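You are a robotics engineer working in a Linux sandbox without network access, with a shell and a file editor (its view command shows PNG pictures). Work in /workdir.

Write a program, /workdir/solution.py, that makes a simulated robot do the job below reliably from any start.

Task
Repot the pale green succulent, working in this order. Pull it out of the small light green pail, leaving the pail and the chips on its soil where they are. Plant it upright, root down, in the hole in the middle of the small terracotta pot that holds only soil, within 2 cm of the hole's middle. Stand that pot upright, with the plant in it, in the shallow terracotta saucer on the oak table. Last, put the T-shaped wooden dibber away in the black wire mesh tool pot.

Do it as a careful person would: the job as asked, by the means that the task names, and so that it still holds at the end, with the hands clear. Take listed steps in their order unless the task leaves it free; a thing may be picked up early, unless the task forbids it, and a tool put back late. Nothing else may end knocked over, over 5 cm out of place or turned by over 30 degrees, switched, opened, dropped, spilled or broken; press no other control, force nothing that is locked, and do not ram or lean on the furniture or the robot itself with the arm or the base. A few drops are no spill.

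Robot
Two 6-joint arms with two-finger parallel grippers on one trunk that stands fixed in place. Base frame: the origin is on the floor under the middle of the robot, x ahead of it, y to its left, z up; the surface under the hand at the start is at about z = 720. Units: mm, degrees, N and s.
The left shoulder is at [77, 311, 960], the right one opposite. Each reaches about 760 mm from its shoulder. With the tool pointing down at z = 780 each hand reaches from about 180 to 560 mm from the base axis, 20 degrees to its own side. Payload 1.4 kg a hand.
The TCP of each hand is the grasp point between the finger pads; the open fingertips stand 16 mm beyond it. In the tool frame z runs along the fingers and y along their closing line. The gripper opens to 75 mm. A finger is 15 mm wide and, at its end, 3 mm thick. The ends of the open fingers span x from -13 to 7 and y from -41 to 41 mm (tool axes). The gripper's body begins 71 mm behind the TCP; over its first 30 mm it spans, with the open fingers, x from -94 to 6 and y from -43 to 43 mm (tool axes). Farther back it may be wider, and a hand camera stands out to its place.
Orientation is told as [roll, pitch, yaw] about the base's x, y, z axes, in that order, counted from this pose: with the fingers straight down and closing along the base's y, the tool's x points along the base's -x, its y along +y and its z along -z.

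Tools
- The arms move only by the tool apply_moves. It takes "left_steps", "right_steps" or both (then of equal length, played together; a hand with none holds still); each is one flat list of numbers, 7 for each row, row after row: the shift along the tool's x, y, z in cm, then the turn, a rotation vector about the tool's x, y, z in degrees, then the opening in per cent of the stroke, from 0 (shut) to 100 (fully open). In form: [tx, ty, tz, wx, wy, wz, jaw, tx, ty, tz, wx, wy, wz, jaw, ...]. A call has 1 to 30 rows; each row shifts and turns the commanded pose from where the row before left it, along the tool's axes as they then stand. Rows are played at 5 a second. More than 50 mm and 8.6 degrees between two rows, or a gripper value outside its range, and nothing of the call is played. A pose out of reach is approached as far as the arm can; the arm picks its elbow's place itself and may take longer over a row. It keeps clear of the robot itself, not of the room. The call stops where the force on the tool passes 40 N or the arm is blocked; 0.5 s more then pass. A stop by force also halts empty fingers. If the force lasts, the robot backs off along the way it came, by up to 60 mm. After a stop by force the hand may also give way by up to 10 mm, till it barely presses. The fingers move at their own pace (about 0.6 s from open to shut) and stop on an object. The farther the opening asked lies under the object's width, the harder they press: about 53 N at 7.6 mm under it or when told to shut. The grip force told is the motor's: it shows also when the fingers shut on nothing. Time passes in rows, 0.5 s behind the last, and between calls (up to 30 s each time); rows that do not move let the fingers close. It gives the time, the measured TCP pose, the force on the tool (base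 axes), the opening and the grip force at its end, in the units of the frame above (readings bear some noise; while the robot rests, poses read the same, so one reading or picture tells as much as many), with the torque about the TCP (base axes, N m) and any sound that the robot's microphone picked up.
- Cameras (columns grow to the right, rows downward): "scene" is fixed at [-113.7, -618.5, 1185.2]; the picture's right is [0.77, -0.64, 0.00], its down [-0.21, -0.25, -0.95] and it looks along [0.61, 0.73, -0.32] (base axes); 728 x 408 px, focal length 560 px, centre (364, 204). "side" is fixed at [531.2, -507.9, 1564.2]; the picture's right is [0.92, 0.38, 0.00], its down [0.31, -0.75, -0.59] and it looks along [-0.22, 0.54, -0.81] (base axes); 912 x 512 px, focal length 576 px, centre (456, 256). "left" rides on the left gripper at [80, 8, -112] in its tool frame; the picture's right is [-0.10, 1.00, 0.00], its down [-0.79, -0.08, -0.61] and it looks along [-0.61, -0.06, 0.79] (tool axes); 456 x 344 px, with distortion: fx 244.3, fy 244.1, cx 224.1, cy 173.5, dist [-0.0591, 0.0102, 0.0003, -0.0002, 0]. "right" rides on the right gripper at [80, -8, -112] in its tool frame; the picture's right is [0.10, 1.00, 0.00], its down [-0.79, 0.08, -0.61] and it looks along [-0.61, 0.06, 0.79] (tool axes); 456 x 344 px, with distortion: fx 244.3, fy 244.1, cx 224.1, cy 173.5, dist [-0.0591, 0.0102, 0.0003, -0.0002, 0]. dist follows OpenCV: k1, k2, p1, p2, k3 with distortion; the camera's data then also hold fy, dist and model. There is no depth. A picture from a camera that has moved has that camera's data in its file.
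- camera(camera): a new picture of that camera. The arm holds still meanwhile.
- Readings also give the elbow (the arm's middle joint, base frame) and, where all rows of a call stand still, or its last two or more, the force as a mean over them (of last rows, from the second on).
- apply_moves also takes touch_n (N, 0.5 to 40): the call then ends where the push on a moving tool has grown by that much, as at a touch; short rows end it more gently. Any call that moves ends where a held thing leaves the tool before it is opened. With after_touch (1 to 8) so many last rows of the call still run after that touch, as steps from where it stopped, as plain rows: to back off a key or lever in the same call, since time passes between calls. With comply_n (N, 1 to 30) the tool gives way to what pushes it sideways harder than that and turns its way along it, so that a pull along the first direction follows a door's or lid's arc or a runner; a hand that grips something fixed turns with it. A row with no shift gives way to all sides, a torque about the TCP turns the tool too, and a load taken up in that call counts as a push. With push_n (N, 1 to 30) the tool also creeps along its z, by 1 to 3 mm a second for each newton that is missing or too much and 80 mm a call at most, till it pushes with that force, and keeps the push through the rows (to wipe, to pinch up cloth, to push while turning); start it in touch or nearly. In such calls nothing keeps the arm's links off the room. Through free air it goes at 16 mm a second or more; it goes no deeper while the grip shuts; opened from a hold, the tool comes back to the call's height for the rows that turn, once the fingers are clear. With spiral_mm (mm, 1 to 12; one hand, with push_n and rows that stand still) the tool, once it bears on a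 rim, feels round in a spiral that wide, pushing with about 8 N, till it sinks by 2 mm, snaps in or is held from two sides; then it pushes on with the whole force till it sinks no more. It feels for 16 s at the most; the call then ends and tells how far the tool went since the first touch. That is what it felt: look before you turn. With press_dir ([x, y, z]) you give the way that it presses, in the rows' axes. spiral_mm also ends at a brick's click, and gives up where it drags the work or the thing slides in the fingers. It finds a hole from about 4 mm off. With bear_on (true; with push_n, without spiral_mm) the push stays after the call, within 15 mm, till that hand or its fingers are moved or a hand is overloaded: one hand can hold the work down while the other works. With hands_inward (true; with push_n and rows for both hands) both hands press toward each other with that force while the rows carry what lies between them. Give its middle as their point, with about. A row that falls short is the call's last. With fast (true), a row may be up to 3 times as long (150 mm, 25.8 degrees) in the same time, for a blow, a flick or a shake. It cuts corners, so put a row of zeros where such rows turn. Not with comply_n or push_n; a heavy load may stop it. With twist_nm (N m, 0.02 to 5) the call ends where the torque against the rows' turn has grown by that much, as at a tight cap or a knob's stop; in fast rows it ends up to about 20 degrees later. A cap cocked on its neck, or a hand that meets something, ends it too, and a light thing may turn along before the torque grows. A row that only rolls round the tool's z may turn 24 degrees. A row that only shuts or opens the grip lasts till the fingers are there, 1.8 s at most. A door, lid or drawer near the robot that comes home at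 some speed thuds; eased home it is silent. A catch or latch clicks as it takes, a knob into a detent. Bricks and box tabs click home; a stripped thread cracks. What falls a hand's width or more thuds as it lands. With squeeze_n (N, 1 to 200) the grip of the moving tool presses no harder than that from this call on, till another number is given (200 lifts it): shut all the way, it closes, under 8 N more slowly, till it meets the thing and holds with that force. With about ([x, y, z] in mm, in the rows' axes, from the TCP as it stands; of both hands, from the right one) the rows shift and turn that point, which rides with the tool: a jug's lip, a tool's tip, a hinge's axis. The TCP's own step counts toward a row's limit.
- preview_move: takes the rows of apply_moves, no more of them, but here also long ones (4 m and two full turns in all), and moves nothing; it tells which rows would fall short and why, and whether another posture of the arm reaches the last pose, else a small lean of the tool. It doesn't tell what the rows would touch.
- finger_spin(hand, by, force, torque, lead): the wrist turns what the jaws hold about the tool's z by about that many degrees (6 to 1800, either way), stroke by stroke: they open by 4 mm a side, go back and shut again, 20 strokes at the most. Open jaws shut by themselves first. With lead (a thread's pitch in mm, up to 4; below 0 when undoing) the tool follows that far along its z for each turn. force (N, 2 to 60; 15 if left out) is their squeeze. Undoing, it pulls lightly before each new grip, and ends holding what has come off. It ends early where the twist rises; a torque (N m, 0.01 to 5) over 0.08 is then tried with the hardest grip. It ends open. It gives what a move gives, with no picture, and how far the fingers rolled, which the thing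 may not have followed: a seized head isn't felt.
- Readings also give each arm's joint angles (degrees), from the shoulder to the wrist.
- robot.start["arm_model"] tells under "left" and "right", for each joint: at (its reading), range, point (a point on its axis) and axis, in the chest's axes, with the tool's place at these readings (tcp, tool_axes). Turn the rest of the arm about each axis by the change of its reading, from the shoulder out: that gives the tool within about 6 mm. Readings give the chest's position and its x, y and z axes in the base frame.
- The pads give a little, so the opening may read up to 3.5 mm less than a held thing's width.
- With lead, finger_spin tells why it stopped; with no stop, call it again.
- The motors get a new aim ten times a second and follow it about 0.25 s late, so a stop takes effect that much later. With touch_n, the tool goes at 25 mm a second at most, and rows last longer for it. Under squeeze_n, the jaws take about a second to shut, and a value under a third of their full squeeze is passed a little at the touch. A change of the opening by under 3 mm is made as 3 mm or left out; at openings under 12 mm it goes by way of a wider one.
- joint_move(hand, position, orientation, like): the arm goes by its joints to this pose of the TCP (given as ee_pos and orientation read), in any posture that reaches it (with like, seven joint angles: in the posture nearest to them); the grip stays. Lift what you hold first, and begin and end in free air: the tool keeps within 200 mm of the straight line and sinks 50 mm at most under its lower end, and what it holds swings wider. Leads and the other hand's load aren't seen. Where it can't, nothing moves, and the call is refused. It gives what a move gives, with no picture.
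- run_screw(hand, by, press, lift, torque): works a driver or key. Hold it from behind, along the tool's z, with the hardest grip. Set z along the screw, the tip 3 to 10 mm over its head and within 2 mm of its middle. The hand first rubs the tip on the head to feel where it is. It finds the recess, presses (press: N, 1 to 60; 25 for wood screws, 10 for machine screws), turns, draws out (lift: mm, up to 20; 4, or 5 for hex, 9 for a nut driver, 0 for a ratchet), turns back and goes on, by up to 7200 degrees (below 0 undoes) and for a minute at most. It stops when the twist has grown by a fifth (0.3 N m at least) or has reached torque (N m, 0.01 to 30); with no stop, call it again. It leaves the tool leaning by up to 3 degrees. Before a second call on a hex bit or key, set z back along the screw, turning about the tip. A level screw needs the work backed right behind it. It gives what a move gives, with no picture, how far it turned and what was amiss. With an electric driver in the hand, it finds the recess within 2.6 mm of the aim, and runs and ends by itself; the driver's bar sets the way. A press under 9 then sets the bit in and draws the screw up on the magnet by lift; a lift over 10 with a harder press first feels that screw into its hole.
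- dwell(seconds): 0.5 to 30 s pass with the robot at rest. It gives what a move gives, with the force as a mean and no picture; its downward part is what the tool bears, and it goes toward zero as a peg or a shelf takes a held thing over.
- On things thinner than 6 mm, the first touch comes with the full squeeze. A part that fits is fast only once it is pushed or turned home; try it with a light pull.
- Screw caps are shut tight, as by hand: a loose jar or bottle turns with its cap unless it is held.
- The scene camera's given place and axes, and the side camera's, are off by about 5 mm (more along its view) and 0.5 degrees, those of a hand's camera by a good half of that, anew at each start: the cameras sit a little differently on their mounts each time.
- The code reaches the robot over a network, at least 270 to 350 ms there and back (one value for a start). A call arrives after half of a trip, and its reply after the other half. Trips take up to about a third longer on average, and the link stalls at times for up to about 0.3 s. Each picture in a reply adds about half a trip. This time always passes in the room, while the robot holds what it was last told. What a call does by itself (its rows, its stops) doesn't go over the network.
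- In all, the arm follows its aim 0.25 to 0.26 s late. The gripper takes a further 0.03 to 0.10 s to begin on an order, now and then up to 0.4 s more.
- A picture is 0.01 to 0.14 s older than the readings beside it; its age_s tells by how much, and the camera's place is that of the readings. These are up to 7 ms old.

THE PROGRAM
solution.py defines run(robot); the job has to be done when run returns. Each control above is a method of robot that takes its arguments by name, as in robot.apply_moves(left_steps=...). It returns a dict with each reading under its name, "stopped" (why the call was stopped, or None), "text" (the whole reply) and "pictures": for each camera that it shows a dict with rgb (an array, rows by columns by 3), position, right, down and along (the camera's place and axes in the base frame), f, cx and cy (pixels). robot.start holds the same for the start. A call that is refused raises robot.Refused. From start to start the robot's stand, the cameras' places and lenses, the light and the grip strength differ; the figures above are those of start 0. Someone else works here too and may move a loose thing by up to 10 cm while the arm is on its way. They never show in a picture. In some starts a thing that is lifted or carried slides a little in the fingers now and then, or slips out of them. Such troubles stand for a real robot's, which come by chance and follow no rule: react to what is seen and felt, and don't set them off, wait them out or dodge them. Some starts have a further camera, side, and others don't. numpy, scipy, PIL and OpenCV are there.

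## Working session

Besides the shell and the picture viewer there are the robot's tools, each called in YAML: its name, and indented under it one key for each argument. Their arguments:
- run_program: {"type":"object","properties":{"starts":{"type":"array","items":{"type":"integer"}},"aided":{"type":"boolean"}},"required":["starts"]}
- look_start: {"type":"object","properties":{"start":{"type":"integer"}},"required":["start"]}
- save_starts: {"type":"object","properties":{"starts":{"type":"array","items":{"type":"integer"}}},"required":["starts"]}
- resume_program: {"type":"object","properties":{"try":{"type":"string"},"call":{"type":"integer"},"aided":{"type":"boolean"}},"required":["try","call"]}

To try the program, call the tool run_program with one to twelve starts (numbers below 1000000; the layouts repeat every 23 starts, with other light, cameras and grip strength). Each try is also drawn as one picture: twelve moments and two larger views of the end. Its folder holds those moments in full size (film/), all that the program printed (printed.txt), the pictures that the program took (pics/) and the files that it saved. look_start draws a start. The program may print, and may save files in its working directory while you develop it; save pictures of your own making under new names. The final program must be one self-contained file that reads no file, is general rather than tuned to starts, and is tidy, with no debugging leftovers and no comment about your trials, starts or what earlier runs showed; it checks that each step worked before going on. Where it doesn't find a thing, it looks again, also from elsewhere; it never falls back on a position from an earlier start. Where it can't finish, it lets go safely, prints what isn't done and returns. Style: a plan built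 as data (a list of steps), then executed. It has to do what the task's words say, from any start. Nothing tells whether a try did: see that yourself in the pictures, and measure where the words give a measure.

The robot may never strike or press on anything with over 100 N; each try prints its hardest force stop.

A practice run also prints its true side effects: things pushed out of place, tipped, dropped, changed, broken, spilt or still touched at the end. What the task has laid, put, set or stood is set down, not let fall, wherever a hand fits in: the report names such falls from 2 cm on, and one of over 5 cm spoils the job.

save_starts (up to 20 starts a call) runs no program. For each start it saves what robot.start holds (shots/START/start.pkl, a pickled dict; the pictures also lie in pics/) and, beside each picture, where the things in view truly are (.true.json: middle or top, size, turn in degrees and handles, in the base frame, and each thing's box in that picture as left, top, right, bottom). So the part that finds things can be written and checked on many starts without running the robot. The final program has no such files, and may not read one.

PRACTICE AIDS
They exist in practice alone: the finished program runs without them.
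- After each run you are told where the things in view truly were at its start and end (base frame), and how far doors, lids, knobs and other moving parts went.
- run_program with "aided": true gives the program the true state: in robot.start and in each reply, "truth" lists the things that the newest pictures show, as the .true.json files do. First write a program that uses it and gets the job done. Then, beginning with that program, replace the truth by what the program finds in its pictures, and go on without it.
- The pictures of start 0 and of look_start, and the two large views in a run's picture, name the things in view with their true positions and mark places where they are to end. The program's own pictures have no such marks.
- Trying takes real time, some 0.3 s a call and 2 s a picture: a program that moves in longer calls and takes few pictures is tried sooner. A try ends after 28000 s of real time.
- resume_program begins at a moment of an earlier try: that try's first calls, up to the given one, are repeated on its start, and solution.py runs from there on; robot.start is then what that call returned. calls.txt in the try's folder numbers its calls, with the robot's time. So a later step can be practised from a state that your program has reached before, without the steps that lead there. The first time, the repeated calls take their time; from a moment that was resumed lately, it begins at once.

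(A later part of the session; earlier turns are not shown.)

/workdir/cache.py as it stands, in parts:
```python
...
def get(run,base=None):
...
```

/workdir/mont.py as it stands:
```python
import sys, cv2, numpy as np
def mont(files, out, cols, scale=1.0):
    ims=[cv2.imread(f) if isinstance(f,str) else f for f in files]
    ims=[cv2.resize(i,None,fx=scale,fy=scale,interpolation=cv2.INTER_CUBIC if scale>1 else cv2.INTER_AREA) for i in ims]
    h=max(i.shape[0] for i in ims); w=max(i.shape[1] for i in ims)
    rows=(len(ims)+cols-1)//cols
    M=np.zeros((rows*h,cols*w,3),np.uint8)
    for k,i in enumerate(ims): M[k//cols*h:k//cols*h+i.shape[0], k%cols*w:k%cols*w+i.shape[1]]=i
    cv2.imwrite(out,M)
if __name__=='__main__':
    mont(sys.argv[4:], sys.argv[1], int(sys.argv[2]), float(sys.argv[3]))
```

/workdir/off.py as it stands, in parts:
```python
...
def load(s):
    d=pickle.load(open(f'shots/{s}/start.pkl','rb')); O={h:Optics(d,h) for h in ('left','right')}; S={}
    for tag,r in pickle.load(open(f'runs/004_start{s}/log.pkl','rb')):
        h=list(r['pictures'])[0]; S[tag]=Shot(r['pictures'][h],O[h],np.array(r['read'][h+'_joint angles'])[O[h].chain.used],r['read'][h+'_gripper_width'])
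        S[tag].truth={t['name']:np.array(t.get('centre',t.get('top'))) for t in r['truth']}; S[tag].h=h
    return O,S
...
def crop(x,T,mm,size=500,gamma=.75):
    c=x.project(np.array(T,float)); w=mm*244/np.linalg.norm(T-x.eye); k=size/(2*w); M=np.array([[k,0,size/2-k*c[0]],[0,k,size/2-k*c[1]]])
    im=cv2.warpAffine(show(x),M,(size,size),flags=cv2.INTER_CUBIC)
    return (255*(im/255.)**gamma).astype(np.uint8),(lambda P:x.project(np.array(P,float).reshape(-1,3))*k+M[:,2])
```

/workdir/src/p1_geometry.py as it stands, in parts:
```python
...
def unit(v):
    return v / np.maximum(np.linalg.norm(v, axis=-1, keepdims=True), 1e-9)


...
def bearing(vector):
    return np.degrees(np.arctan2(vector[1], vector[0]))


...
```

```bash
cd /workdir && cat src/p5*.py
```

```text
# ------------------------------------------------------------------------------ moving an arm


def eased(count):
    """Shares of a way, one for each row, that begin and end slowly."""
    shares = np.linspace(0, 1, count + 1)[1:]
    return shares - 0.1 * np.sin(2 * np.pi * shares)


class Trouble(Exception):
    """A step did not go as planned."""


@dataclass(frozen=True)
class Load:
    """A thing to carry: the opening that clears it, those that hold it, the squeeze, and boxes around it."""
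    name: str
    open: float
    widths: tuple
    squeeze: float
    boxes: tuple


class Arm:
    """One arm, moved by true poses. Friction makes each joint trail its aim, so the aim leads."""

    PLAY = np.array([0.22, 0.7, 0.6, 0.45, 0.3, 0.35])
    ROWS_A_SECOND = 5
    JOINT_SPEED = 25.0

    def __init__(self, robot, side):
        self.robot, self.side = robot, side
        self.optics = Optics(robot.start, side)
        self.chain = self.optics.chain
        self.shoulder = self.chain.points[0]
        self.joints = self.chain.home
        self.leads = np.array([-self.PLAY, self.PLAY])
        self.jaw = STROKE
        self.aim = self.load = self.load_pose = self.gripped_at = None
        self.note(robot.start)

    @property
    def tool(self):
        return self.optics.tool_at(self.joints)

    def note(self, reply):
        axes = Rotation.from_euler("xyz", reply[f"{self.side}_orientation"], degrees=True).as_matrix()
        self.joints = self.chain.solve(pose(reply[f"{self.side}_ee_pos"], axes @ FINGERS_DOWN), self.joints)[0]
        self.opening = reply[f"{self.side}_gripper_width"]
        self.snapped = "snap" in (reply.get("heard") or "")

    # Poses

    def outward(self, position):
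        return heading(bearing(position - self.shoulder))

    def facing(self, position, lean=0.0, roll=0.0):
        """A pose whose fingers lean away from the shoulder."""
        return pose(position, tool_axes(bearing(position - self.shoulder), lean, roll))

    def upright(self, position):
        """An upright frame whose x points away from the shoulder."""
        return pose(position, turn(UP * bearing(position - self.shoulder)))

    def holding(self, place):
        """The tool's pose that has the load at place."""
        return place @ inverse(self.load_pose)

    def reaches(self, target):
        near = np.array([bearing(target[:3, 3] - self.shoulder), 35, 90, 55, 90, 0])
        return self.optics.joints_for(target, near, margin=3)[1] < 0.1

    def within_reach(self, target):
        """The pose, drawn toward the shoulder as far as it has to be."""
        nearer = (moved(target, -back * self.outward(target[:3, 3])) for back in range(0, 200, 10))
        return next(filter(self.reaches, nearer), target)

    # Moves

    def anchor(self):
        """Commands the pose that the arm is in, so that the commanded pose is known."""
        self.aim = self.chain.forward(self.joints)
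        angles = Rotation.from_matrix(self.aim[:3, :3] @ FINGERS_DOWN).as_euler("xyz", degrees=True)
        self.note(self.robot.joint_move(hand=self.side, position=self.aim[:3, 3].tolist(),
                                        orientation=angles.tolist()))

    def play(self, aims, **options):
        """Sends commanded poses as rows."""
        aims = subdivided([self.aim, *aims], 45, 8)
        for first in range(0, len(aims), 30):
            batch, rows = [self.aim] + aims[first:first + 30], []
            for before, after in zip(batch, batch[1:]):
                step = inverse(before) @ after
                rows += [*step[:3, 3] / 10, *turn_of(step[:3, :3]), 100 * self.jaw / STROKE]
            reply = self.robot.apply_moves(**{f"{self.side}_steps": [float(x) for x in rows]}, **options)
            self.note(reply)
            self.aim = batch[-1]
            if reply["stopped"] or "out of reach" in reply["text"]:
                self.anchor()
                self.check_grip()
                raise Trouble(f"the {self.side} arm was stopped: {reply['stopped'] or 'out of reach'}")
            self.check_grip()

    def path(self, targets, speed):
        """The joints at each row, along straight lines through the targets, easing in and out."""
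        frames = [self.tool] + subdivided([self.tool, *targets], 8, 2)
        joints, seconds = [self.joints], [0.0]
        for before, after in zip(frames, frames[1:]):
            solved, miss = self.optics.joints_for(after, joints[-1])
            if miss > 3:
                raise Trouble(f"the {self.side} arm can't reach {after[:3, 3].round()}")
            seconds.append(seconds[-1] + max(np.linalg.norm((after - before)[:3, 3]) / speed,
                                             np.abs(solved - joints[-1]).max() / self.JOINT_SPEED))
            joints.append(solved)
        times = seconds[-1] * eased(2 + int(self.ROWS_A_SECOND * seconds[-1]))
        return np.array([np.interp(times, seconds, column) for column in np.transpose(joints)]).T

    def lead(self):
        return self.chain.solve(self.aim, self.joints)[0] - self.joints

    def move(self, *targets, speed=120):
        """Moves through the targets, and learns from where the joints come to rest."""
        lead, last = self.lead(), self.joints
        rising, travel, aims = np.zeros(6, int), np.zeros(6), []
        for joints in self.path(targets, speed):
            moving = np.abs(joints - last) > 0.06
            now_rising = np.where(moving, joints > last, rising)
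            travel = travel * (now_rising == rising) + moving * np.abs(joints - last)
            rising, last = now_rising, np.where(moving, joints, last)
            lead = np.where(moving, self.leads[rising, range(6)], lead)
            aims.append(self.chain.forward(joints + lead))
        self.play(aims + aims[-1:])
        self.leads[rising, range(6)] += 0.3 * np.clip(self.lead() - lead, -0.5, 0.5) * (travel > 1)

    def shift(self, shift, speed):
        self.move(moved(self.tool, shift), speed=speed)

    def nudge(self, shift):
        """Shifts the commanded pose gently, leaving the leads as they are."""
        self.play([moved(self.aim, share * shift) for share in eased(2 + int(np.linalg.norm(shift) / 2.5))])

    def creep(self, target, along, lag):
        """Goes along a line to a pose in short steps, each of which makes up for the error to the side.

        Returns whether it got there. It stops where the hand falls behind by lag, or something snaps in."""
        due = self.tool[:3, 3] @ along
        while due - self.tool[:3, 3] @ along < lag and not self.snapped:
            error = (target - self.tool)[:3, 3]
            if error @ along < 1:
                return True
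            step, aside = min(error @ along, 3.0), error - (error @ along) * along
            self.nudge(step * along + unit(aside) * min(0.6 * np.linalg.norm(aside), 1.2))
            due += step
        return False

    def glide(self, target, way, tolerance):
        """Comes to a pose along a way, whose first part takes up the play in the joints."""
        for _ in range(3):
            self.move(moved(target, -way), speed=30)
            self.move(moved(target, -0.7 * way), speed=15)
            self.creep(target, unit(way), 9)
            if np.linalg.norm((target - self.tool)[:3, 3]) < tolerance:
                return
        raise Trouble(f"the {self.side} hand doesn't get to its place")

    def lower(self, most, lag=5):
        """Goes on downward till something bears the hand or its load."""
        if self.creep(moved(self.tool, -most * UP), -UP, lag):
            raise Trouble(f"the {self.side} hand met nothing on its way down")

    def relax(self):
        """Takes the leads back, so that the arm neither presses nor creeps on."""
        lead, rest = self.lead(), self.leads.mean(0)
        self.play([self.chain.forward(self.joints + lead + share * (rest - lead)) for share in (0.4, 0.8, 1)])

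    # The hand

    def set_jaw(self, opening, squeeze=200):
        self.jaw = float(np.clip(opening, 0, STROKE))
        self.play([self.aim] * (2 if squeeze == 200 else 6), squeeze_n=squeeze)

    def grip(self, load, place):
        """Shuts the fingers on a thing whose own frame is at place."""
        with contextlib.suppress(Trouble):  # fingers that glance off a leaf count as a stop
            self.set_jaw(0, load.squeeze)
        self.play([self.aim] * 2)
        least, most = load.widths
        if not least < self.opening < most:
            self.set_jaw(load.open)
            raise Trouble(f"the fingers didn't get a good hold of the {load.name}")
        self.load, self.load_pose, self.gripped_at = load, inverse(self.tool) @ place, self.tool

    def check_grip(self):
        if self.load and self.opening < self.load.widths[0] / 2:
            name, self.load = self.load.name, None
            raise Trouble(f"the {name} has slipped out of the fingers")

    def release(self):
        load, self.load = self.load, None
        self.set_jaw(load.open)

    def shoot(self):
        """A picture from the hand's camera, taken once the arm is at rest."""
        for _ in range(3):
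            picture = self.robot.camera(camera=self.side)["pictures"][self.side]
            shot = Shot(picture, self.optics, self.joints, self.opening)
            if np.linalg.norm((shot.tool - self.tool)[:3, 3]) < 2:
                break
            self.play([self.aim])
        for box in self.load.boxes if self.load else ():
            shot.mask_held(carry(self.load_pose, list(itertools.product(*box))))
        return shot
```

```bash
cd /workdir && cat src/p6*.py; cat held.py; cat cache.py; cat v24.py
```

```text
# ------------------------------------------------------------------------------ the job

# Places to look from: position of the tool, lean, roll and opening.
LOOKOUTS = {
    "right": [((330, -200, 1000), 10, 0, 0), ((330, -60, 1000), 15, 0, 0), ((400, -200, 980), 0, 0, 0),
              ((400, -100, 960), 0, -40, 75), ((400, -130, 960), 20, 40, 75), ((390, -150, 940), -10, -60, 75)],
    "left": [((330, 330, 1000), 10, 0, 0), ((340, 150, 1000), 10, 0, 0), ((340, 0, 1000), 10, 0, 0),
             ((380, 0, 930), 0, 30, 75), ((360, 40, 940), 15, -10, 75), ((420, 170, 950), 10, -45, 75)]}
PARKING = {"right": (280, -330, 1000), "left": (280, 330, 1000)}

# Heights over the table.
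CRUISE = 190.0
ROOT_IN_PAIL, ROOT_IN_POT, POT_SOIL, SAUCER_FLOOR = 28.0, 35.0, 56.0, 8.0
PLANTED_LEAVES = LEAF_HEIGHT + ROOT_IN_POT - ROOT_IN_PAIL

# Each load's frame lies at its lower end: the root's tip, the pot's foot, the dibber's point.
HELD_PLANT = Load("succulent", 44, (19, 25), 10, (((-24, 24), (-26, 26), (30, 45)), ((-5, 5), (-5, 5), (0, 30))))
HELD_POT = Load("pot", STROKE, (64, 74), 60, (((-30, 30), (-34, 34), (0, 70)),))
HELD_DIBBER = Load("dibber", 25, (6, 14), 45, (((-DIBBER_LENGTH, 0), (-8, 8), (-6, 6)),))

# The way to take the succulent, in its own frame: the fingertips close into two notches between the leaves.
BETWEEN_LEAVES = pose([3.5, 0.3, 59], tool_axes(-3, 25)) @ pose([-FINGER_FRONT, 0, -FINGERTIP])

# Where to try the root in turn, ahead and to the left of where the hole seems to be.
HOLE_SEARCH = [(0, 0), (2.2, 0), (-2.2, 0), (0, 2.2), (0, -2.2), (4.4, 0), (-4.4, 0)]

# Ways to take the dibber's shaft, in its own frame, the best first: the fingers lean toward the point.
DIBBER_HOLDS = [pose([along, 0, 0], turn([tilt, 0, 0]) @ turn([0, -lean, 0]) @ tool_axes(azimuth)) @ pose([0, 0, -10])
                for azimuth, along in ((180, 33), (0, 22)) for lean in (20, 8) for tilt in (0, -8, 8, -16, 16)]

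# Ways to stand it in the mesh pot: the pose of its point, near the wall that the handle leans away from.
DIBBER_STANDS = [pose(axes=turn(UP * azimuth)) @ pose([-aside, 0, 11], turn(UP * 180) @ turn([0, slope, 0]))
                 for slope, aside in ((68, 24), (60, 28)) for azimuth in (0, 20, -20, 40, -40, 60, -60, 80, -80, 100, -100)]

ATTEMPTS = 8


class Job:
    """The arms, what is known of the table, and the steps of the work."""

    def __init__(self, robot):
        self.arms = {side: Arm(robot, side) for side in ("right", "left")}
        self.troubles = (Trouble, robot.Refused)
        self.table = None
        self.growth = []
        self.places = {}

    # Looking and travelling

    def survey(self):
        """Calibrates both arms, and finds the table's height and the things on it."""
        right, left = self.arms.values()
        shots = []
        for arm in (right, left):
            arm.anchor()
            for position, lean, roll, arm.jaw in LOOKOUTS[arm.side]:
                arm.move(arm.facing(np.array(position, float), lean, roll))
                shots.append(arm.shoot())
            calibrate_mount(arm.optics, [shot for shot in shots if shot.optics is arm.optics])
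            if arm is right:
                arm.move(arm.facing(np.array(PARKING[arm.side], float)))
        for shot in shots:
            shot.locate()
            shot.mask_gripper()
        spots = calibrate_joints([right.optics, left.optics], shots)
        level = table_height(spots)
        feet = [find_vessel(shot, vessel, level) for shot in shots for vessel in (PAIL, POT, SAUCER, MESH_POT)]
        self.table = np.median([level] + [foot[2] for foot in feet if foot is not None])
        for thing, arm in ((PAIL, left), (POT, left), (SAUCER, right), (MESH_POT, right), (DIBBER, right)):
            any(self.spot(shot, thing) for shot in reversed(shots) if shot.optics is arm.optics)
        for place in self.places.values():
            spots = spots[np.linalg.norm(spots[:, :2] - place[:2, 3], axis=1) > 55]
        self.growth = tall_growth(spots, self.table)

    def spot(self, shot, thing, raised=0.0):
        """Whether the shot shows the thing. If so, its place is noted."""
        place = thing.find(shot, self.table + raised, self.places.get(thing))
        if place is not None:
            self.places[thing] = place
        return place is not None

    def travel(self, arm, target, cruise=CRUISE):
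        """Goes to a pose, over the tops of all things unless it is close by."""
        far = apart(target, arm.tool) > 20 or twist(target, arm.tool) > 30
        high = [moved(end, max(self.table + cruise - end[2, 3], 0) * UP) for end in (arm.tool, target) if far]
        arm.move(*map(arm.within_reach, high), target, speed=120 if far else 50)

    def overlook(self, arm, place, height, aside=0.0):
        """A pose from which the hand's camera looks down on a place."""
        return arm.within_reach(arm.facing(carry(arm.upright(place[:3, 3]), [-height / 6, aside, height]), 8))

    def search(self, arm, thing):
        """Looks for a thing around where it last was, then from all lookouts."""
        positions = [np.array(position, float) for position, *_ in LOOKOUTS[arm.side]]
        if thing in self.places:
            positions[:0] = carry(arm.upright(self.places[thing][:3, 3]),
                                  [(-back, side, CRUISE + 20) for back, side in ((50, 0), (70, 80), (70, -80), (150, 0))])
        for position in positions:
            self.travel(arm, arm.within_reach(arm.facing(position, 10)))
            if self.spot(arm.shoot(), thing):
                return
        raise Trouble(f"the {thing.name} is nowhere to be seen")

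    def locate(self, arm, thing):
        if thing not in self.places:
            self.search(arm, thing)
        return self.places[thing]

    def home_in(self, arm, thing, hover, cruise=CRUISE):
        """Takes the hand to hover(place) till the thing is seen to be at that place.

        Returns the place as measured from there, and the shot."""
        for _ in range(3):
            expected = self.locate(arm, thing)
            self.travel(arm, hover(expected), cruise)
            shot = arm.shoot()
            if not self.spot(shot, thing):
                self.search(arm, thing)
            elif apart(self.places[thing], expected) < 10:
                return self.places[thing], shot
            if apart(self.places[thing], expected) > 20:
                raise Trouble(f"the {thing.name} has been moved")
        raise Trouble(f"the {thing.name} can't be made out from close by")

    def room(self, tool, opening, vessels):
        """How far the hand at a pose keeps from the tall plants and from the vessels."""
        posts = self.growth + [(*self.places[vessel][:2, 3], vessel.radius, self.table + vessel.top)
                               for vessel in vessels if vessel in self.places]
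        x, y, radius, top = np.array(posts).T[..., None]
        points = carry(tool, hand_points(opening)).T
        return np.maximum(np.hypot(points[0] - x, points[1] - y) - radius, points[2] - top).min()

    def choose(self, arm, poses, rise, opening, vessels):
        """Which of the poses leaves the hand room enough, or the most, and can be come down to."""
        rooms = [min(self.room(tool, opening, vessels), 10) if arm.reaches(tool) and arm.reaches(moved(tool, rise * UP))
                 else -np.inf for tool in poses]
        if max(rooms) < -10:
            raise Trouble(f"there is no way in for the {arm.side} hand")
        return np.argmax(rooms)

    def park(self, arm):
        self.travel(arm, arm.facing(np.array(PARKING[arm.side], float)))

    # The succulent

    def pull_plant(self, arm):
        pail, shot = self.home_in(arm, PAIL, lambda place: arm.within_reach(
            arm.facing(place[:3, 3] + 140 * UP - 10 * arm.outward(place[:3, 3]), 7, 30)))
        rosette = find_rosette(shot, pail[:3, 3], LEAF_HEIGHT)
        if rosette is None:
            raise Trouble("the succulent isn't to be seen in the pail")

        def grasp(place):
            return place @ rosette @ BETWEEN_LEAVES

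        arm.jaw, way = 46, -26 * UP
        pail, shot = self.home_in(arm, PAIL, lambda place: moved(grasp(place), -way))
        pail = pose(fit_vessel(shot, PAIL, pail[:3, 3])[0] - 1.2 * UP)
        arm.glide(grasp(pail), way, 2.4)
        arm.relax()
        arm.grip(HELD_PLANT, pail @ rosette @ pose([0, 0.5, ROOT_IN_PAIL - 1]))
        arm.shift(40 * UP, speed=20)

    def aim_root(self, arm):
        """Holds the succulent upright over the pot and sights its root. Returns the pot's frame."""
        for _ in range(3):
            shots = []
            for height in (POT_SOIL + 28, POT_SOIL + 16):
                pot, shot = self.home_in(arm, POT, lambda place: arm.holding(arm.upright(place[:3, 3] + height * UP)))
                shots.append(shot)
            supposed, arm.load_pose = arm.load_pose, sight_root(shots, arm.load_pose)
            if twist(supposed, arm.load_pose) < 8:
                break
        return arm.upright(fit_vessel(shot, POT, pot[:3, 3])[0])

    def plant(self, arm):
        def root_at(point):
            return moved(hand, point - (hand @ arm.load_pose)[:3, 3])

        for aside in HOLE_SEARCH:
            pot, hand = self.aim_root(arm), arm.tool
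            mouth = carry(pot, [*aside, POT_SOIL])
            arm.glide(root_at(mouth + 3 * UP), -22 * UP, 1.8)
            if arm.creep(root_at(mouth - 8 * UP), -UP, 3):
                arm.lower(30, lag=7)
            if (arm.tool @ arm.load_pose - pot)[2, 3] < (POT_SOIL + ROOT_IN_POT) / 2:
                break
            arm.move(root_at(mouth + 10 * UP), speed=25)
        else:
            raise Trouble("the root doesn't find the hole")
        arm.relax()
        if fit_vessel(arm.shoot(), PLANTED_POT, pot[:3, 3])[1] < 0.3:
            raise Trouble("the pot isn't under the succulent")
        arm.release()
        arm.shift(24 * UP, speed=25)

    def is_planted(self, arm):
        arm.jaw, self.places[PLANTED_POT] = STROKE, self.locate(arm, POT)
        for height in (140, 170, 120):
            self.travel(arm, self.overlook(arm, self.locate(arm, POT), height))
            shot = arm.shoot()
            if self.spot(shot, PLANTED_POT):
                self.places[POT] = self.places[PLANTED_POT]
                rosette = find_rosette(shot, self.places[POT][:3, 3], PLANTED_LEAVES)
                if rosette is not None and apart(rosette, pose()) < 15:
                    return True
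        return False

    # The pot

    def take_pot(self, arm):
        def grasp(place, lean, back=0.0, up=0.0):
            return arm.upright(place[:3, 3]) @ pose([-3 - back, 0, 60 + up], tool_axes(0, lean))

        arm.jaw, leans = STROKE, (15, 25, 35, 45)
        lean = leans[self.choose(arm, [grasp(self.locate(arm, PLANTED_POT), lean) for lean in leans], 50, STROKE, [MESH_POT])]
        self.home_in(arm, PLANTED_POT, lambda place: grasp(place, lean, 34, 45))
        pot, _ = self.home_in(arm, PLANTED_POT, lambda place: grasp(place, lean, 34))
        arm.glide(grasp(pot, lean), 34 * arm.outward(pot[:3, 3]), 3.0)
        if not self.spot(arm.shoot(), PLANTED_POT) or apart(self.places[PLANTED_POT], pot) > 8:
            raise Trouble("the pot isn't between the fingers")
        arm.relax()
        arm.grip(HELD_POT, arm.upright(self.places[PLANTED_POT][:3, 3]))
        arm.move(arm.holding(arm.upright(pot[:3, 3] + (SAUCER.height + 20) * UP)), speed=50)

    def stand_pot(self, arm):
        def foot_over(place, height):
            return arm.holding(arm.upright(place[:3, 3] + height * UP))

        saucer, _ = self.home_in(arm, SAUCER, lambda place: foot_over(place, SAUCER.height + 18), cruise=0)
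        arm.move(foot_over(saucer, SAUCER_FLOOR + 10), speed=30)
        arm.lower(28)
        arm.relax()
        if self.spot(arm.shoot(), SAUCER) and apart(self.places[SAUCER], saucer) > 15:
            raise Trouble("the saucer isn't under the pot")
        arm.release()
        arm.shift(12 * UP - 32 * arm.outward(saucer[:3, 3]), speed=30)

    def stands_in_saucer(self, arm):
        arm.jaw = STROKE
        for height in (190, 220, 160):
            self.travel(arm, self.overlook(arm, self.locate(arm, SAUCER), height))
            shot = arm.shoot()
            self.spot(shot, SAUCER)
            if self.spot(shot, PLANTED_POT, SAUCER_FLOOR) and apart(self.places[PLANTED_POT], self.places[SAUCER]) < 35:
                return True
        return False

    # The dibber

    def take_dibber(self, arm):
        arm.jaw, dibber = STROKE, self.locate(arm, DIBBER)
        hold = DIBBER_HOLDS[self.choose(arm, [dibber @ hold for hold in DIBBER_HOLDS], 105, HELD_DIBBER.open,
                                        [MESH_POT, SAUCER, PLANTED_POT])]
        dibber, _ = self.home_in(arm, DIBBER, lambda place: moved(place @ hold, 105 * UP))
        arm.set_jaw(HELD_DIBBER.open)
        arm.move(moved(dibber @ hold, 45 * UP), speed=60)
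        arm.glide(moved(dibber @ hold, 8 * UP), -30 * UP, 3.5)
        if not DIBBER.shows(arm.shoot(), dibber):
            raise Trouble("the dibber isn't between the fingers")
        arm.lower(24)
        arm.grip(HELD_DIBBER, dibber @ pose([DIBBER_LENGTH, 0, -1]))
        arm.shift(40 * UP, speed=60)

    def stow_dibber(self, arm):
        mesh, _ = self.home_in(arm, MESH_POT, lambda place: self.overlook(arm, place, CRUISE + 10, aside=60))
        stands = [arm.upright(mesh[:3, 3]) @ stand for stand in DIBBER_STANDS]
        stand = stands[self.choose(arm, [arm.holding(stand) for stand in stands], 115, HELD_DIBBER.open,
                                   [SAUCER, PLANTED_POT])]
        over = pose(mesh[:3, 3] + (MESH_POT.height + 25) * UP, stand[:3, :3])
        arm.move(arm.within_reach(moved(arm.tool, 20 * UP)), arm.within_reach(arm.holding(over)))
        arm.move(arm.holding(stand), speed=50)
        if MESH_POT.is_gone(arm.shoot(), mesh):
            arm.move(arm.within_reach(arm.holding(over)), speed=50)
            raise Trouble("the mesh pot isn't around the dibber")
        arm.release()
        arm.move(arm.tool @ pose([0, 0, -50]), speed=80)

    def is_stowed(self, arm):
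        arm.jaw = STROKE
        for aside in (0, 60, -60):
            self.travel(arm, self.overlook(arm, self.locate(arm, MESH_POT), 220, aside))
            shot = arm.shoot()
            self.spot(shot, MESH_POT)
            if DIBBER.stands_in(shot, MESH_POT, self.places[MESH_POT]):
                return True
        return False

    # Carrying out a step

    def back_off(self, arm):
        """Gets the hand, and what it holds, clear of whatever they are at."""
        with contextlib.suppress(*self.troubles):
            if arm.tool[2, 3] < self.table + 130:
                arm.shift(35 * (UP if arm.load else -arm.tool[:3, 2]), speed=30)

    def put_back(self, arm):
        """Sets a held thing down where it was taken from."""
        with contextlib.suppress(*self.troubles):
            self.travel(arm, moved(arm.gripped_at, 20 * UP))
            arm.lower(40)
            arm.relax()
            arm.release()
        self.back_off(arm)

    def carry_out(self, step):
        """Does a step, and tries again after trouble. Returns whether it is seen to be done."""
        arm, taken, done = self.arms[step.side], False, False
        for _ in range(ATTEMPTS):
            try:
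                if not arm.load:
                    done = taken and step.check(self, arm)
                    if done:
                        break
                    step.take(self, arm)
                taken = True
                step.put(self, arm)
            except self.troubles as trouble:
                print(f"Setback: {trouble}.")
                self.back_off(arm)
        if arm.load:
            self.put_back(arm)
        return done


@dataclass(frozen=True)
class Step:
    """A thing is taken with one hand, put at its goal, and then checked to be there."""
    text: str
    side: str
    take: Callable
    put: Callable
    check: Callable


PLAN = [
    Step("move the succulent from the pail into the small pot", "left", Job.pull_plant, Job.plant, Job.is_planted),
    Step("stand the pot in the saucer", "right", Job.take_pot, Job.stand_pot, Job.stands_in_saucer),
    Step("put the dibber into the mesh pot", "right", Job.take_dibber, Job.stow_dibber, Job.is_stowed),
]


def run(robot):
    job, steps = Job(robot), list(PLAN)
    try:
        job.survey()
        while steps:
            step = steps[0]
            done = job.carry_out(step)
            if done:
                steps.pop(0)
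            if not (done and steps and steps[0].side == step.side):
                job.park(job.arms[step.side])
            if not done:
                break
    except job.troubles as trouble:
        print(f"Stopped: {trouble}.")
    print("Not done: " + "; ".join(step.text for step in steps) + "." if steps else "The job is done.")
# dataset of held-plant picture pairs
from cache import *
def pairs(runs=None):
    D=[]
    for run,base in runs or [(os.path.basename(d),None) for d in sorted(glob.glob('runs/03[23]_*'))]+[('042_start15','033_start15')]:
        O,S,t=get(run,base); P=[x for x in S.values() if x.tag.endswith('home_in:shoot') and x.tag.startswith('plant') and 'search' not in x.tag and 15<x.opening<26]
        for a,b in zip(P,P[1:]):
            if b.n==a.n+2 and 7<(a.tool-b.tool)[2,3]<18 and 'pale green succulent' in b.T: D.append((run,a,b))
    return D
if __name__=='__main__':
    D=pairs(); pickle.dump(D,open('tmp/held.pkl','wb')); print(len(D),[(r[2:],b.n,b.T['pale green succulent']['tilt']) for r,a,b in D])
from off import *
import os
from multiprocessing import Pool
def rep(run):
    f='tmp/%s.pkl'%run
    if os.path.exists(f): return
    LOG,st=pickle.load(open(f'runs/{run}/log.pkl','rb')); O={h:Optics(st,h) for h in ('right','left')}; S={}; last=st
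    for n,tag,name,k,r in LOG[:260]:
        if 'clock' in r and 'left_ee_pos' in r: last=r
        if name=='camera':
            h=k['camera']; x=Shot(r['pictures'][h],O[h],np.array(last[h+'_joint angles'])[O[h].chain.used],last[h+'_gripper_width']); x.h=h; x.tag=tag; x.n=n
            x.T={t['name']:t for t in r.get('truth',[])}; S[n]=x
    use=[x for x in S.values() if 'survey' in x.tag and x.n+2 not in [y.n for y in S.values() if np.linalg.norm(y.eye-x.eye)<15]]
    for h in O: calibrate_mount(O[h],[x for x in use if x.h==h])
    for x in S.values(): x.locate(); x.mask_gripper()
    P=calibrate_joints(list(O.values()),use)
    for x in S.values(): x.locate()
    pickle.dump(P,open('tmp/spots_%s.pkl'%run,'wb')); pickle.dump((O,S,table_height(P)),open(f,'wb'))
def get(run,base=None):
    if base:
        O,_,t=get(base); LOG,st=pickle.load(open(f'runs/{run}/log.pkl','rb')); S={}
        for n,tag,name,k,r in LOG:
            if 'clock' in r and 'left_ee_pos' in r: last=r
            if name=='camera':
                h=k['camera']; x=Shot(r['pictures'][h],O[h],np.array(last[h+'_joint angles'])[O[h].chain.used],last[h+'_gripper_width']); x.h=h; x.tag=tag; x.n=n
                x.T={t['name']:t for t in r.get('truth',[])}; S[n]=x
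        return O,S,t
    rep(run); return pickle.load(open('tmp/%s.pkl'%run,'rb'))
def sheet(items,cols=3):
    out=[]
    for run,ns in items:
        O,S,t=get(run)
        for n in ns:
            im=show(S[n]); cv2.putText(im,'%s %d'%(run,n),(5,15),0,.5,(0,255,255)); out.append(im)
    if os.path.exists('tmp/m1.png'): os.remove('tmp/m1.png')
    mont(out,'tmp/m1.png',cols)
if __name__=='__main__':
    with Pool(4) as p: p.map(rep,[os.path.basename(d) for a in sys.argv[1:] for d in glob.glob('runs/%s*'%a)])
from held import *
D=pickle.load(open('tmp/held.pkl','rb')); out=[]; seen=set()
for run,a,b in D:
    if run in seen: continue
    seen.add(run); x=b; c=x.project_tool(np.array([0.,0,25])); k=2.2; M=np.array([[k,0,125-k*c[0]],[0,k,135-k*c[1]]])
    im=cv2.warpAffine(show(x),M,(250,230),flags=cv2.INTER_CUBIC); rgb=cv2.warpAffine(x.rgb,M,(250,230),flags=cv2.INTER_CUBIC).clip(0)
    m=np.uint8(ROSETTE.matches(rgb)&(rgb[...,1]>15)); cs,_=cv2.findContours(m,cv2.RETR_LIST,cv2.CHAIN_APPROX_NONE); cv2.drawContours(im,[c for c in cs if len(c)>12],-1,(255,0,255),1)
    cv2.putText(im,'%s t%d'%(run[1:],x.T['pale green succulent']['tilt']),(5,225),0,.5,(0,255,255)); out.append(im)
os.remove('tmp/m1.png'); mont(out[:18],'tmp/m1.png',6)
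```

View /workdir/tmp/m1.png

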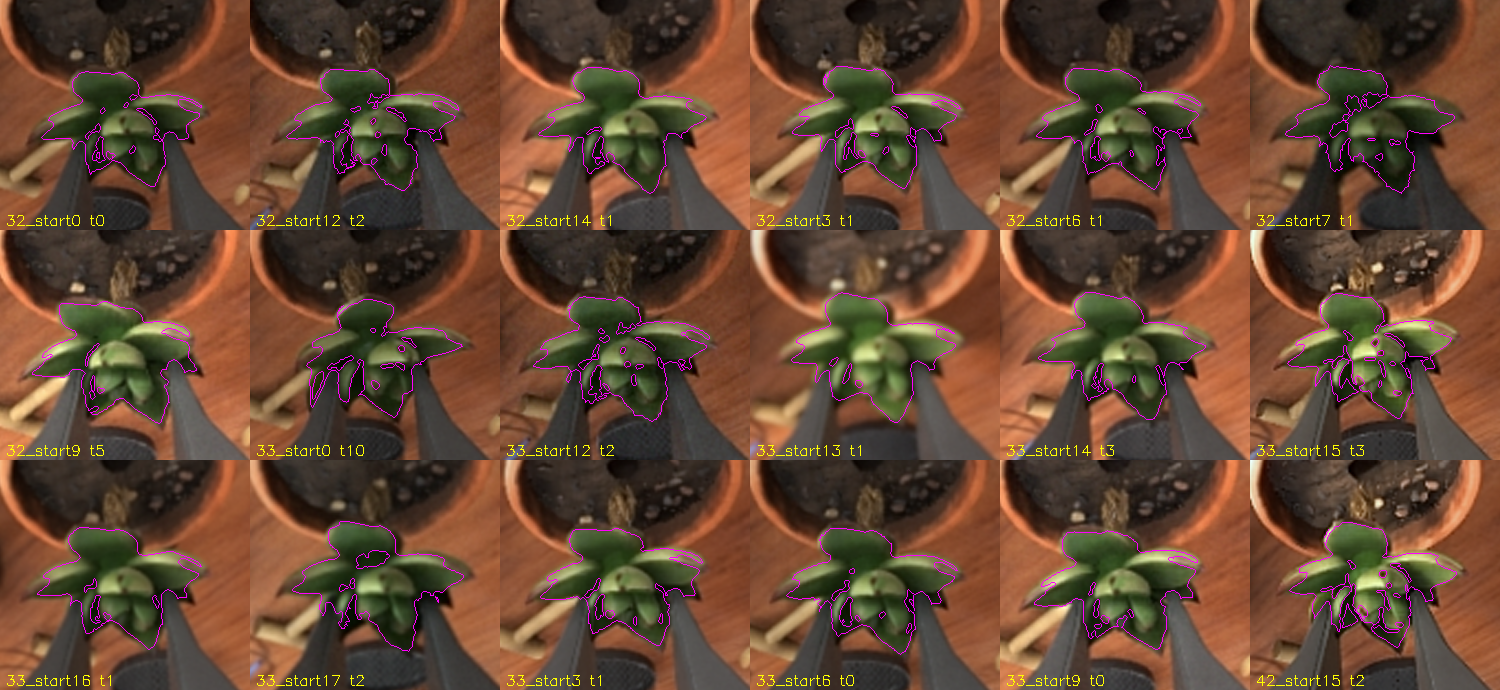

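```bash
cd /workdir && cat off.py t36.py; python -c "
from held import *
D=pickle.load(open('tmp/held.pkl','rb'))
r,a,b=D[0]
print(b.T['pale green succulent']); print(b.T.keys())
print([(r[1:],b.n,b.T['pale green succulent']['tilt']) for r,a,b in D])
"; nproc
```

```text
# offline harness
import pickle, glob, time, sys
for f in sorted(glob.glob('/workdir/src/p*.py')): exec(compile(open(f).read(),f,'exec'))
np.set_printoptions(precision=1,suppress=True,linewidth=220,formatter={'float':'{:5.1f}'.format})
from mont import mont
def load(s):
    d=pickle.load(open(f'shots/{s}/start.pkl','rb')); O={h:Optics(d,h) for h in ('left','right')}; S={}
    for tag,r in pickle.load(open(f'runs/004_start{s}/log.pkl','rb')):
        h=list(r['pictures'])[0]; S[tag]=Shot(r['pictures'][h],O[h],np.array(r['read'][h+'_joint angles'])[O[h].chain.used],r['read'][h+'_gripper_width'])
        S[tag].truth={t['name']:np.array(t.get('centre',t.get('top'))) for t in r['truth']}; S[tag].h=h
    return O,S
def show(shot,s=1): return cv2.resize(np.ascontiguousarray(np.clip(shot.rgb,0,255).astype(np.uint8)[...,::-1]),None,fx=s,fy=s,interpolation=cv2.INTER_CUBIC)
def dots(im,uv,s,col=(0,255,255),r=1):
    for u in uv: cv2.circle(im,tuple(np.round(((u+.5)*s-.5)*8).astype(int).tolist()),8*r,col,-1,cv2.LINE_AA,3)
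def replay(run,cal=12):
    LOG,st=pickle.load(open(f'runs/{run}/log.pkl','rb')); O={h:Optics(st,h) for h in ('right','left')}; S={}; last=st
    for n,tag,name,k,r in LOG:
        if 'clock' in r and 'left_ee_pos' in r: last=r
        if name=='camera':
            h=k['camera']; x=Shot(r['pictures'][h],O[h],np.array(last[h+'_joint angles'])[O[h].chain.used],last[h+'_gripper_width']); x.h=h; x.tag=tag; x.n=n
            x.T={t['name']:t for t in r.get('truth',[])}; x.truth={t['name']:np.array(t.get('centre',t.get('top'))) for t in r.get('truth',[])}; S[n]=x
    use=list(S.values())[:cal]
    for h in O: calibrate_mount(O[h],[x for x in use if x.h==h])
    for x in S.values(): x.locate(); x.mask_gripper()
    P=calibrate_joints(list(O.values()),use)
    for x in S.values(): x.locate()
    return O,S,np.median(P[np.abs(P[:,2]-720)<6,2])
def crop(x,T,mm,size=500,gamma=.75):
    c=x.project(np.array(T,float)); w=mm*244/np.linalg.norm(T-x.eye); k=size/(2*w); M=np.array([[k,0,size/2-k*c[0]],[0,k,size/2-k*c[1]]])
    im=cv2.warpAffine(show(x),M,(size,size),flags=cv2.INTER_CUBIC)
    return (255*(im/255.)**gamma).astype(np.uint8),(lambda P:x.project(np.array(P,float).reshape(-1,3))*k+M[:,2])
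from cache import *
runs=sorted(os.path.basename(d) for a in sys.argv[1:] for d in glob.glob('runs/%s*'%a))
R=[]
for run in runs:
    O,S,t=get(run); LOG,st=pickle.load(open(f'runs/{run}/log.pkl','rb'))
    pa=[x for x in S.values() if x.tag=='pull_plant:home_in:shoot']; PO=[x for x in S.values() if x.tag=='plant:home_in:shoot']; po=PO[:2]
    if len(po)<2: continue
    F={v:[(x,find_vessel(x,v,t)) for x in S.values() if 'survey' in x.tag] for v in (PAIL,POT,SAUCER,MESH_POT)}
    t=np.median([f[2] for v in F for x,f in F[v] if f is not None]); cnt=[sum(f is not None for x,f in F[v]) for v in F]
    pr={v:pose(np.median([f for x,f in F[v] if f is not None],0)) for v in F}
    p0=PAIL.find(pa[0],t,pr[PAIL]); ros=find_rosette(pa[0],p0[:3,3],LEAF_HEIGHT); pail=pose(fit_vessel(pa[-1],PAIL,PAIL.find(pa[-1],t,p0)[:3,3])[0]-1.2*UP)
    g=[r for n,tag,name,k,r in LOG if tag=='pull_plant:grip'][-1]; o=O['left']
    j=o.chain.solve(pose(g['left_ee_pos'],Rotation.from_euler('xyz',g['left_orientation'],degrees=True).as_matrix()@FINGERS_DOWN),pa[-1].joints)[0]
    lp=inverse(o.tool_at(j))@pail@ros@pose([-2,.8,ROOT_IN_PAIL-1])
    for x in PO:
        for box in HELD_PLANT.boxes: x.mask_held(carry(lp,list(itertools.product(*box))))
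    new=sight_root(po,lp); x=po[1]
    T=x.T['pale green succulent']; H=x.T['small terracotta pot']['centre']
    root=np.array(T['centre'])+4.0*heading(T['yaw']-120)-25*UP
    A=(x.tool@lp)[:3,:3].T; true=A@(root-[H[0],H[1],720])
    own=find_vessel(x,POT,t,pr[POT]); snap=POT.find(x,t,pr[POT])[:3,3]
    if new is None: print(run,'no root'); continue
    off=(inverse(lp)@new)[:3,3]; r=(x.tool@new)[:3,3]; e=[A@(r-own)-true,A@(r-snap)-true]; R.append(np.r_[e[0],e[1],off[:2]])
    print(run,cnt,'off',off[:2],'own',e[0],'snap',e[1],'tilt',T['tilt'],'tries',len(PO)//2)
    if run=='032_start12':
        for k in (2,4,6):
            new=sight_root(PO[k:k+2],new); print('   ',turn_of((PO[k].tool@new)[:3,:3]@(x.tool@lp)[:3,:3].T),PO[k].T['pale green succulent']['tilt'])
R=np.array(R); print(R.mean(0),R.std(0))
{'name': 'pale green succulent', 'centre': [400.0, -2.0, 816.0], 'size': [50.0, 50.0, 49.0], 'yaw': -152.0, 'tilt': 0, 'foot_top_z': [792.0, 841.0]}
dict_keys(['green pail', 'pale green succulent', 'planting hole in the small terracotta pot', 'small terracotta pot', 'plant saucer', 'wooden dibber', 'wire mesh tool pot', 'white planted pot', 'round terracotta planter', 'coir tuft', 'dry leaf', 'red-edged succulent', 'frilled terracotta pot', 'bark chip', 'leaf brush', 'pebble'])
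[('32_start0', 41, 0), ('32_start0', 51, 5), ('32_start12', 41, 2), ('32_start12', 52, 12), ('32_start12', 66, 25), ('32_start12', 83, 27), ('32_start12', 98, 33), ('32_start12', 111, 38), ('32_start12', 120, 41), ('32_start12', 132, 40), ('32_start12', 142, 40), ('32_start12', 151, 39), ('32_start12', 163, 40), ('32_start12', 172, 40), ('32_start12', 181, 40), ('32_start12', 191, 40), ('32_start12', 200, 39), ('32_start12', 217, 39), ('32_start12', 232, 40), ('32_start12', 245, 40), ('32_start12', 257, 40), ('32_start14', 41, 1), ('32_start14', 53, 4), ('32_start14', 62, 6), ('32_start14', 71, 7), ('32_start3', 41, 1), ('32_start3', 58, 2), ('32_start3', 73, 6), ('32_start6', 41, 1), ('32_start6', 53, 9), ('32_start7', 41, 1), ('32_start9', 41, 5), ('32_start9', 50, 5), ('33_start0', 41, 10), ('33_start0', 54, 13), ('33_start12', 41, 2), ('33_start13', 41, 1), ('33_start14', 41, 3), ('33_start15', 41, 3), ('33_start15', 61, 18), ('33_start15', 78, 4), ('33_start15', 91, 12), ('33_start15', 102, 23), ('33_start16', 41, 1), ('33_start17', 41, 2), ('33_start3', 44, 1), ('33_start6', 41, 0), ('33_start9', 41, 0), ('33_start9', 51, 3), ('42_start15', 19, 2), ('42_start15', 34, 5), ('42_start15', 38, 8), ('42_start15', 42, 7), ('42_start15', 56, 3), ('42_start15', 60, 10), ('42_start15', 64, 6), ('42_start15', 77, 4), ('42_start15', 81, 6), ('42_start15', 96, 16), ('42_start15', 112, 25), ('42_start15', 130, 32)]
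2
```

```bash
cd /workdir
cat > v25.py <<'E'
from cache import *
out=[]
for run in ('033_start14','033_start6'):
    O,S,t=get(run)
    for x in S.values():
        T=x.T.get('pale green succulent')
        if not T or 'survey' in x.tag: continue
        c=np.array(T['centre']); d=np.linalg.norm(c-x.eye)
        if d>260: continue
        im,f=crop(x,c+[0,0,10],42,250)
        v=unit(x.eye-c); cv2.putText(im,'%d %s az%d el%d'%(x.n,x.tag[:9],(bearing(v)-T['yaw']-115+180)%360-180,np.degrees(np.arcsin(v[2]))),(3,14),0,.45,(0,255,255)); out.append(im)
print(len(out))
os.remove('tmp/m1.png'); mont(out[:24],'tmp/m1.png',6)
E
python v25.py
```

```text
32
```

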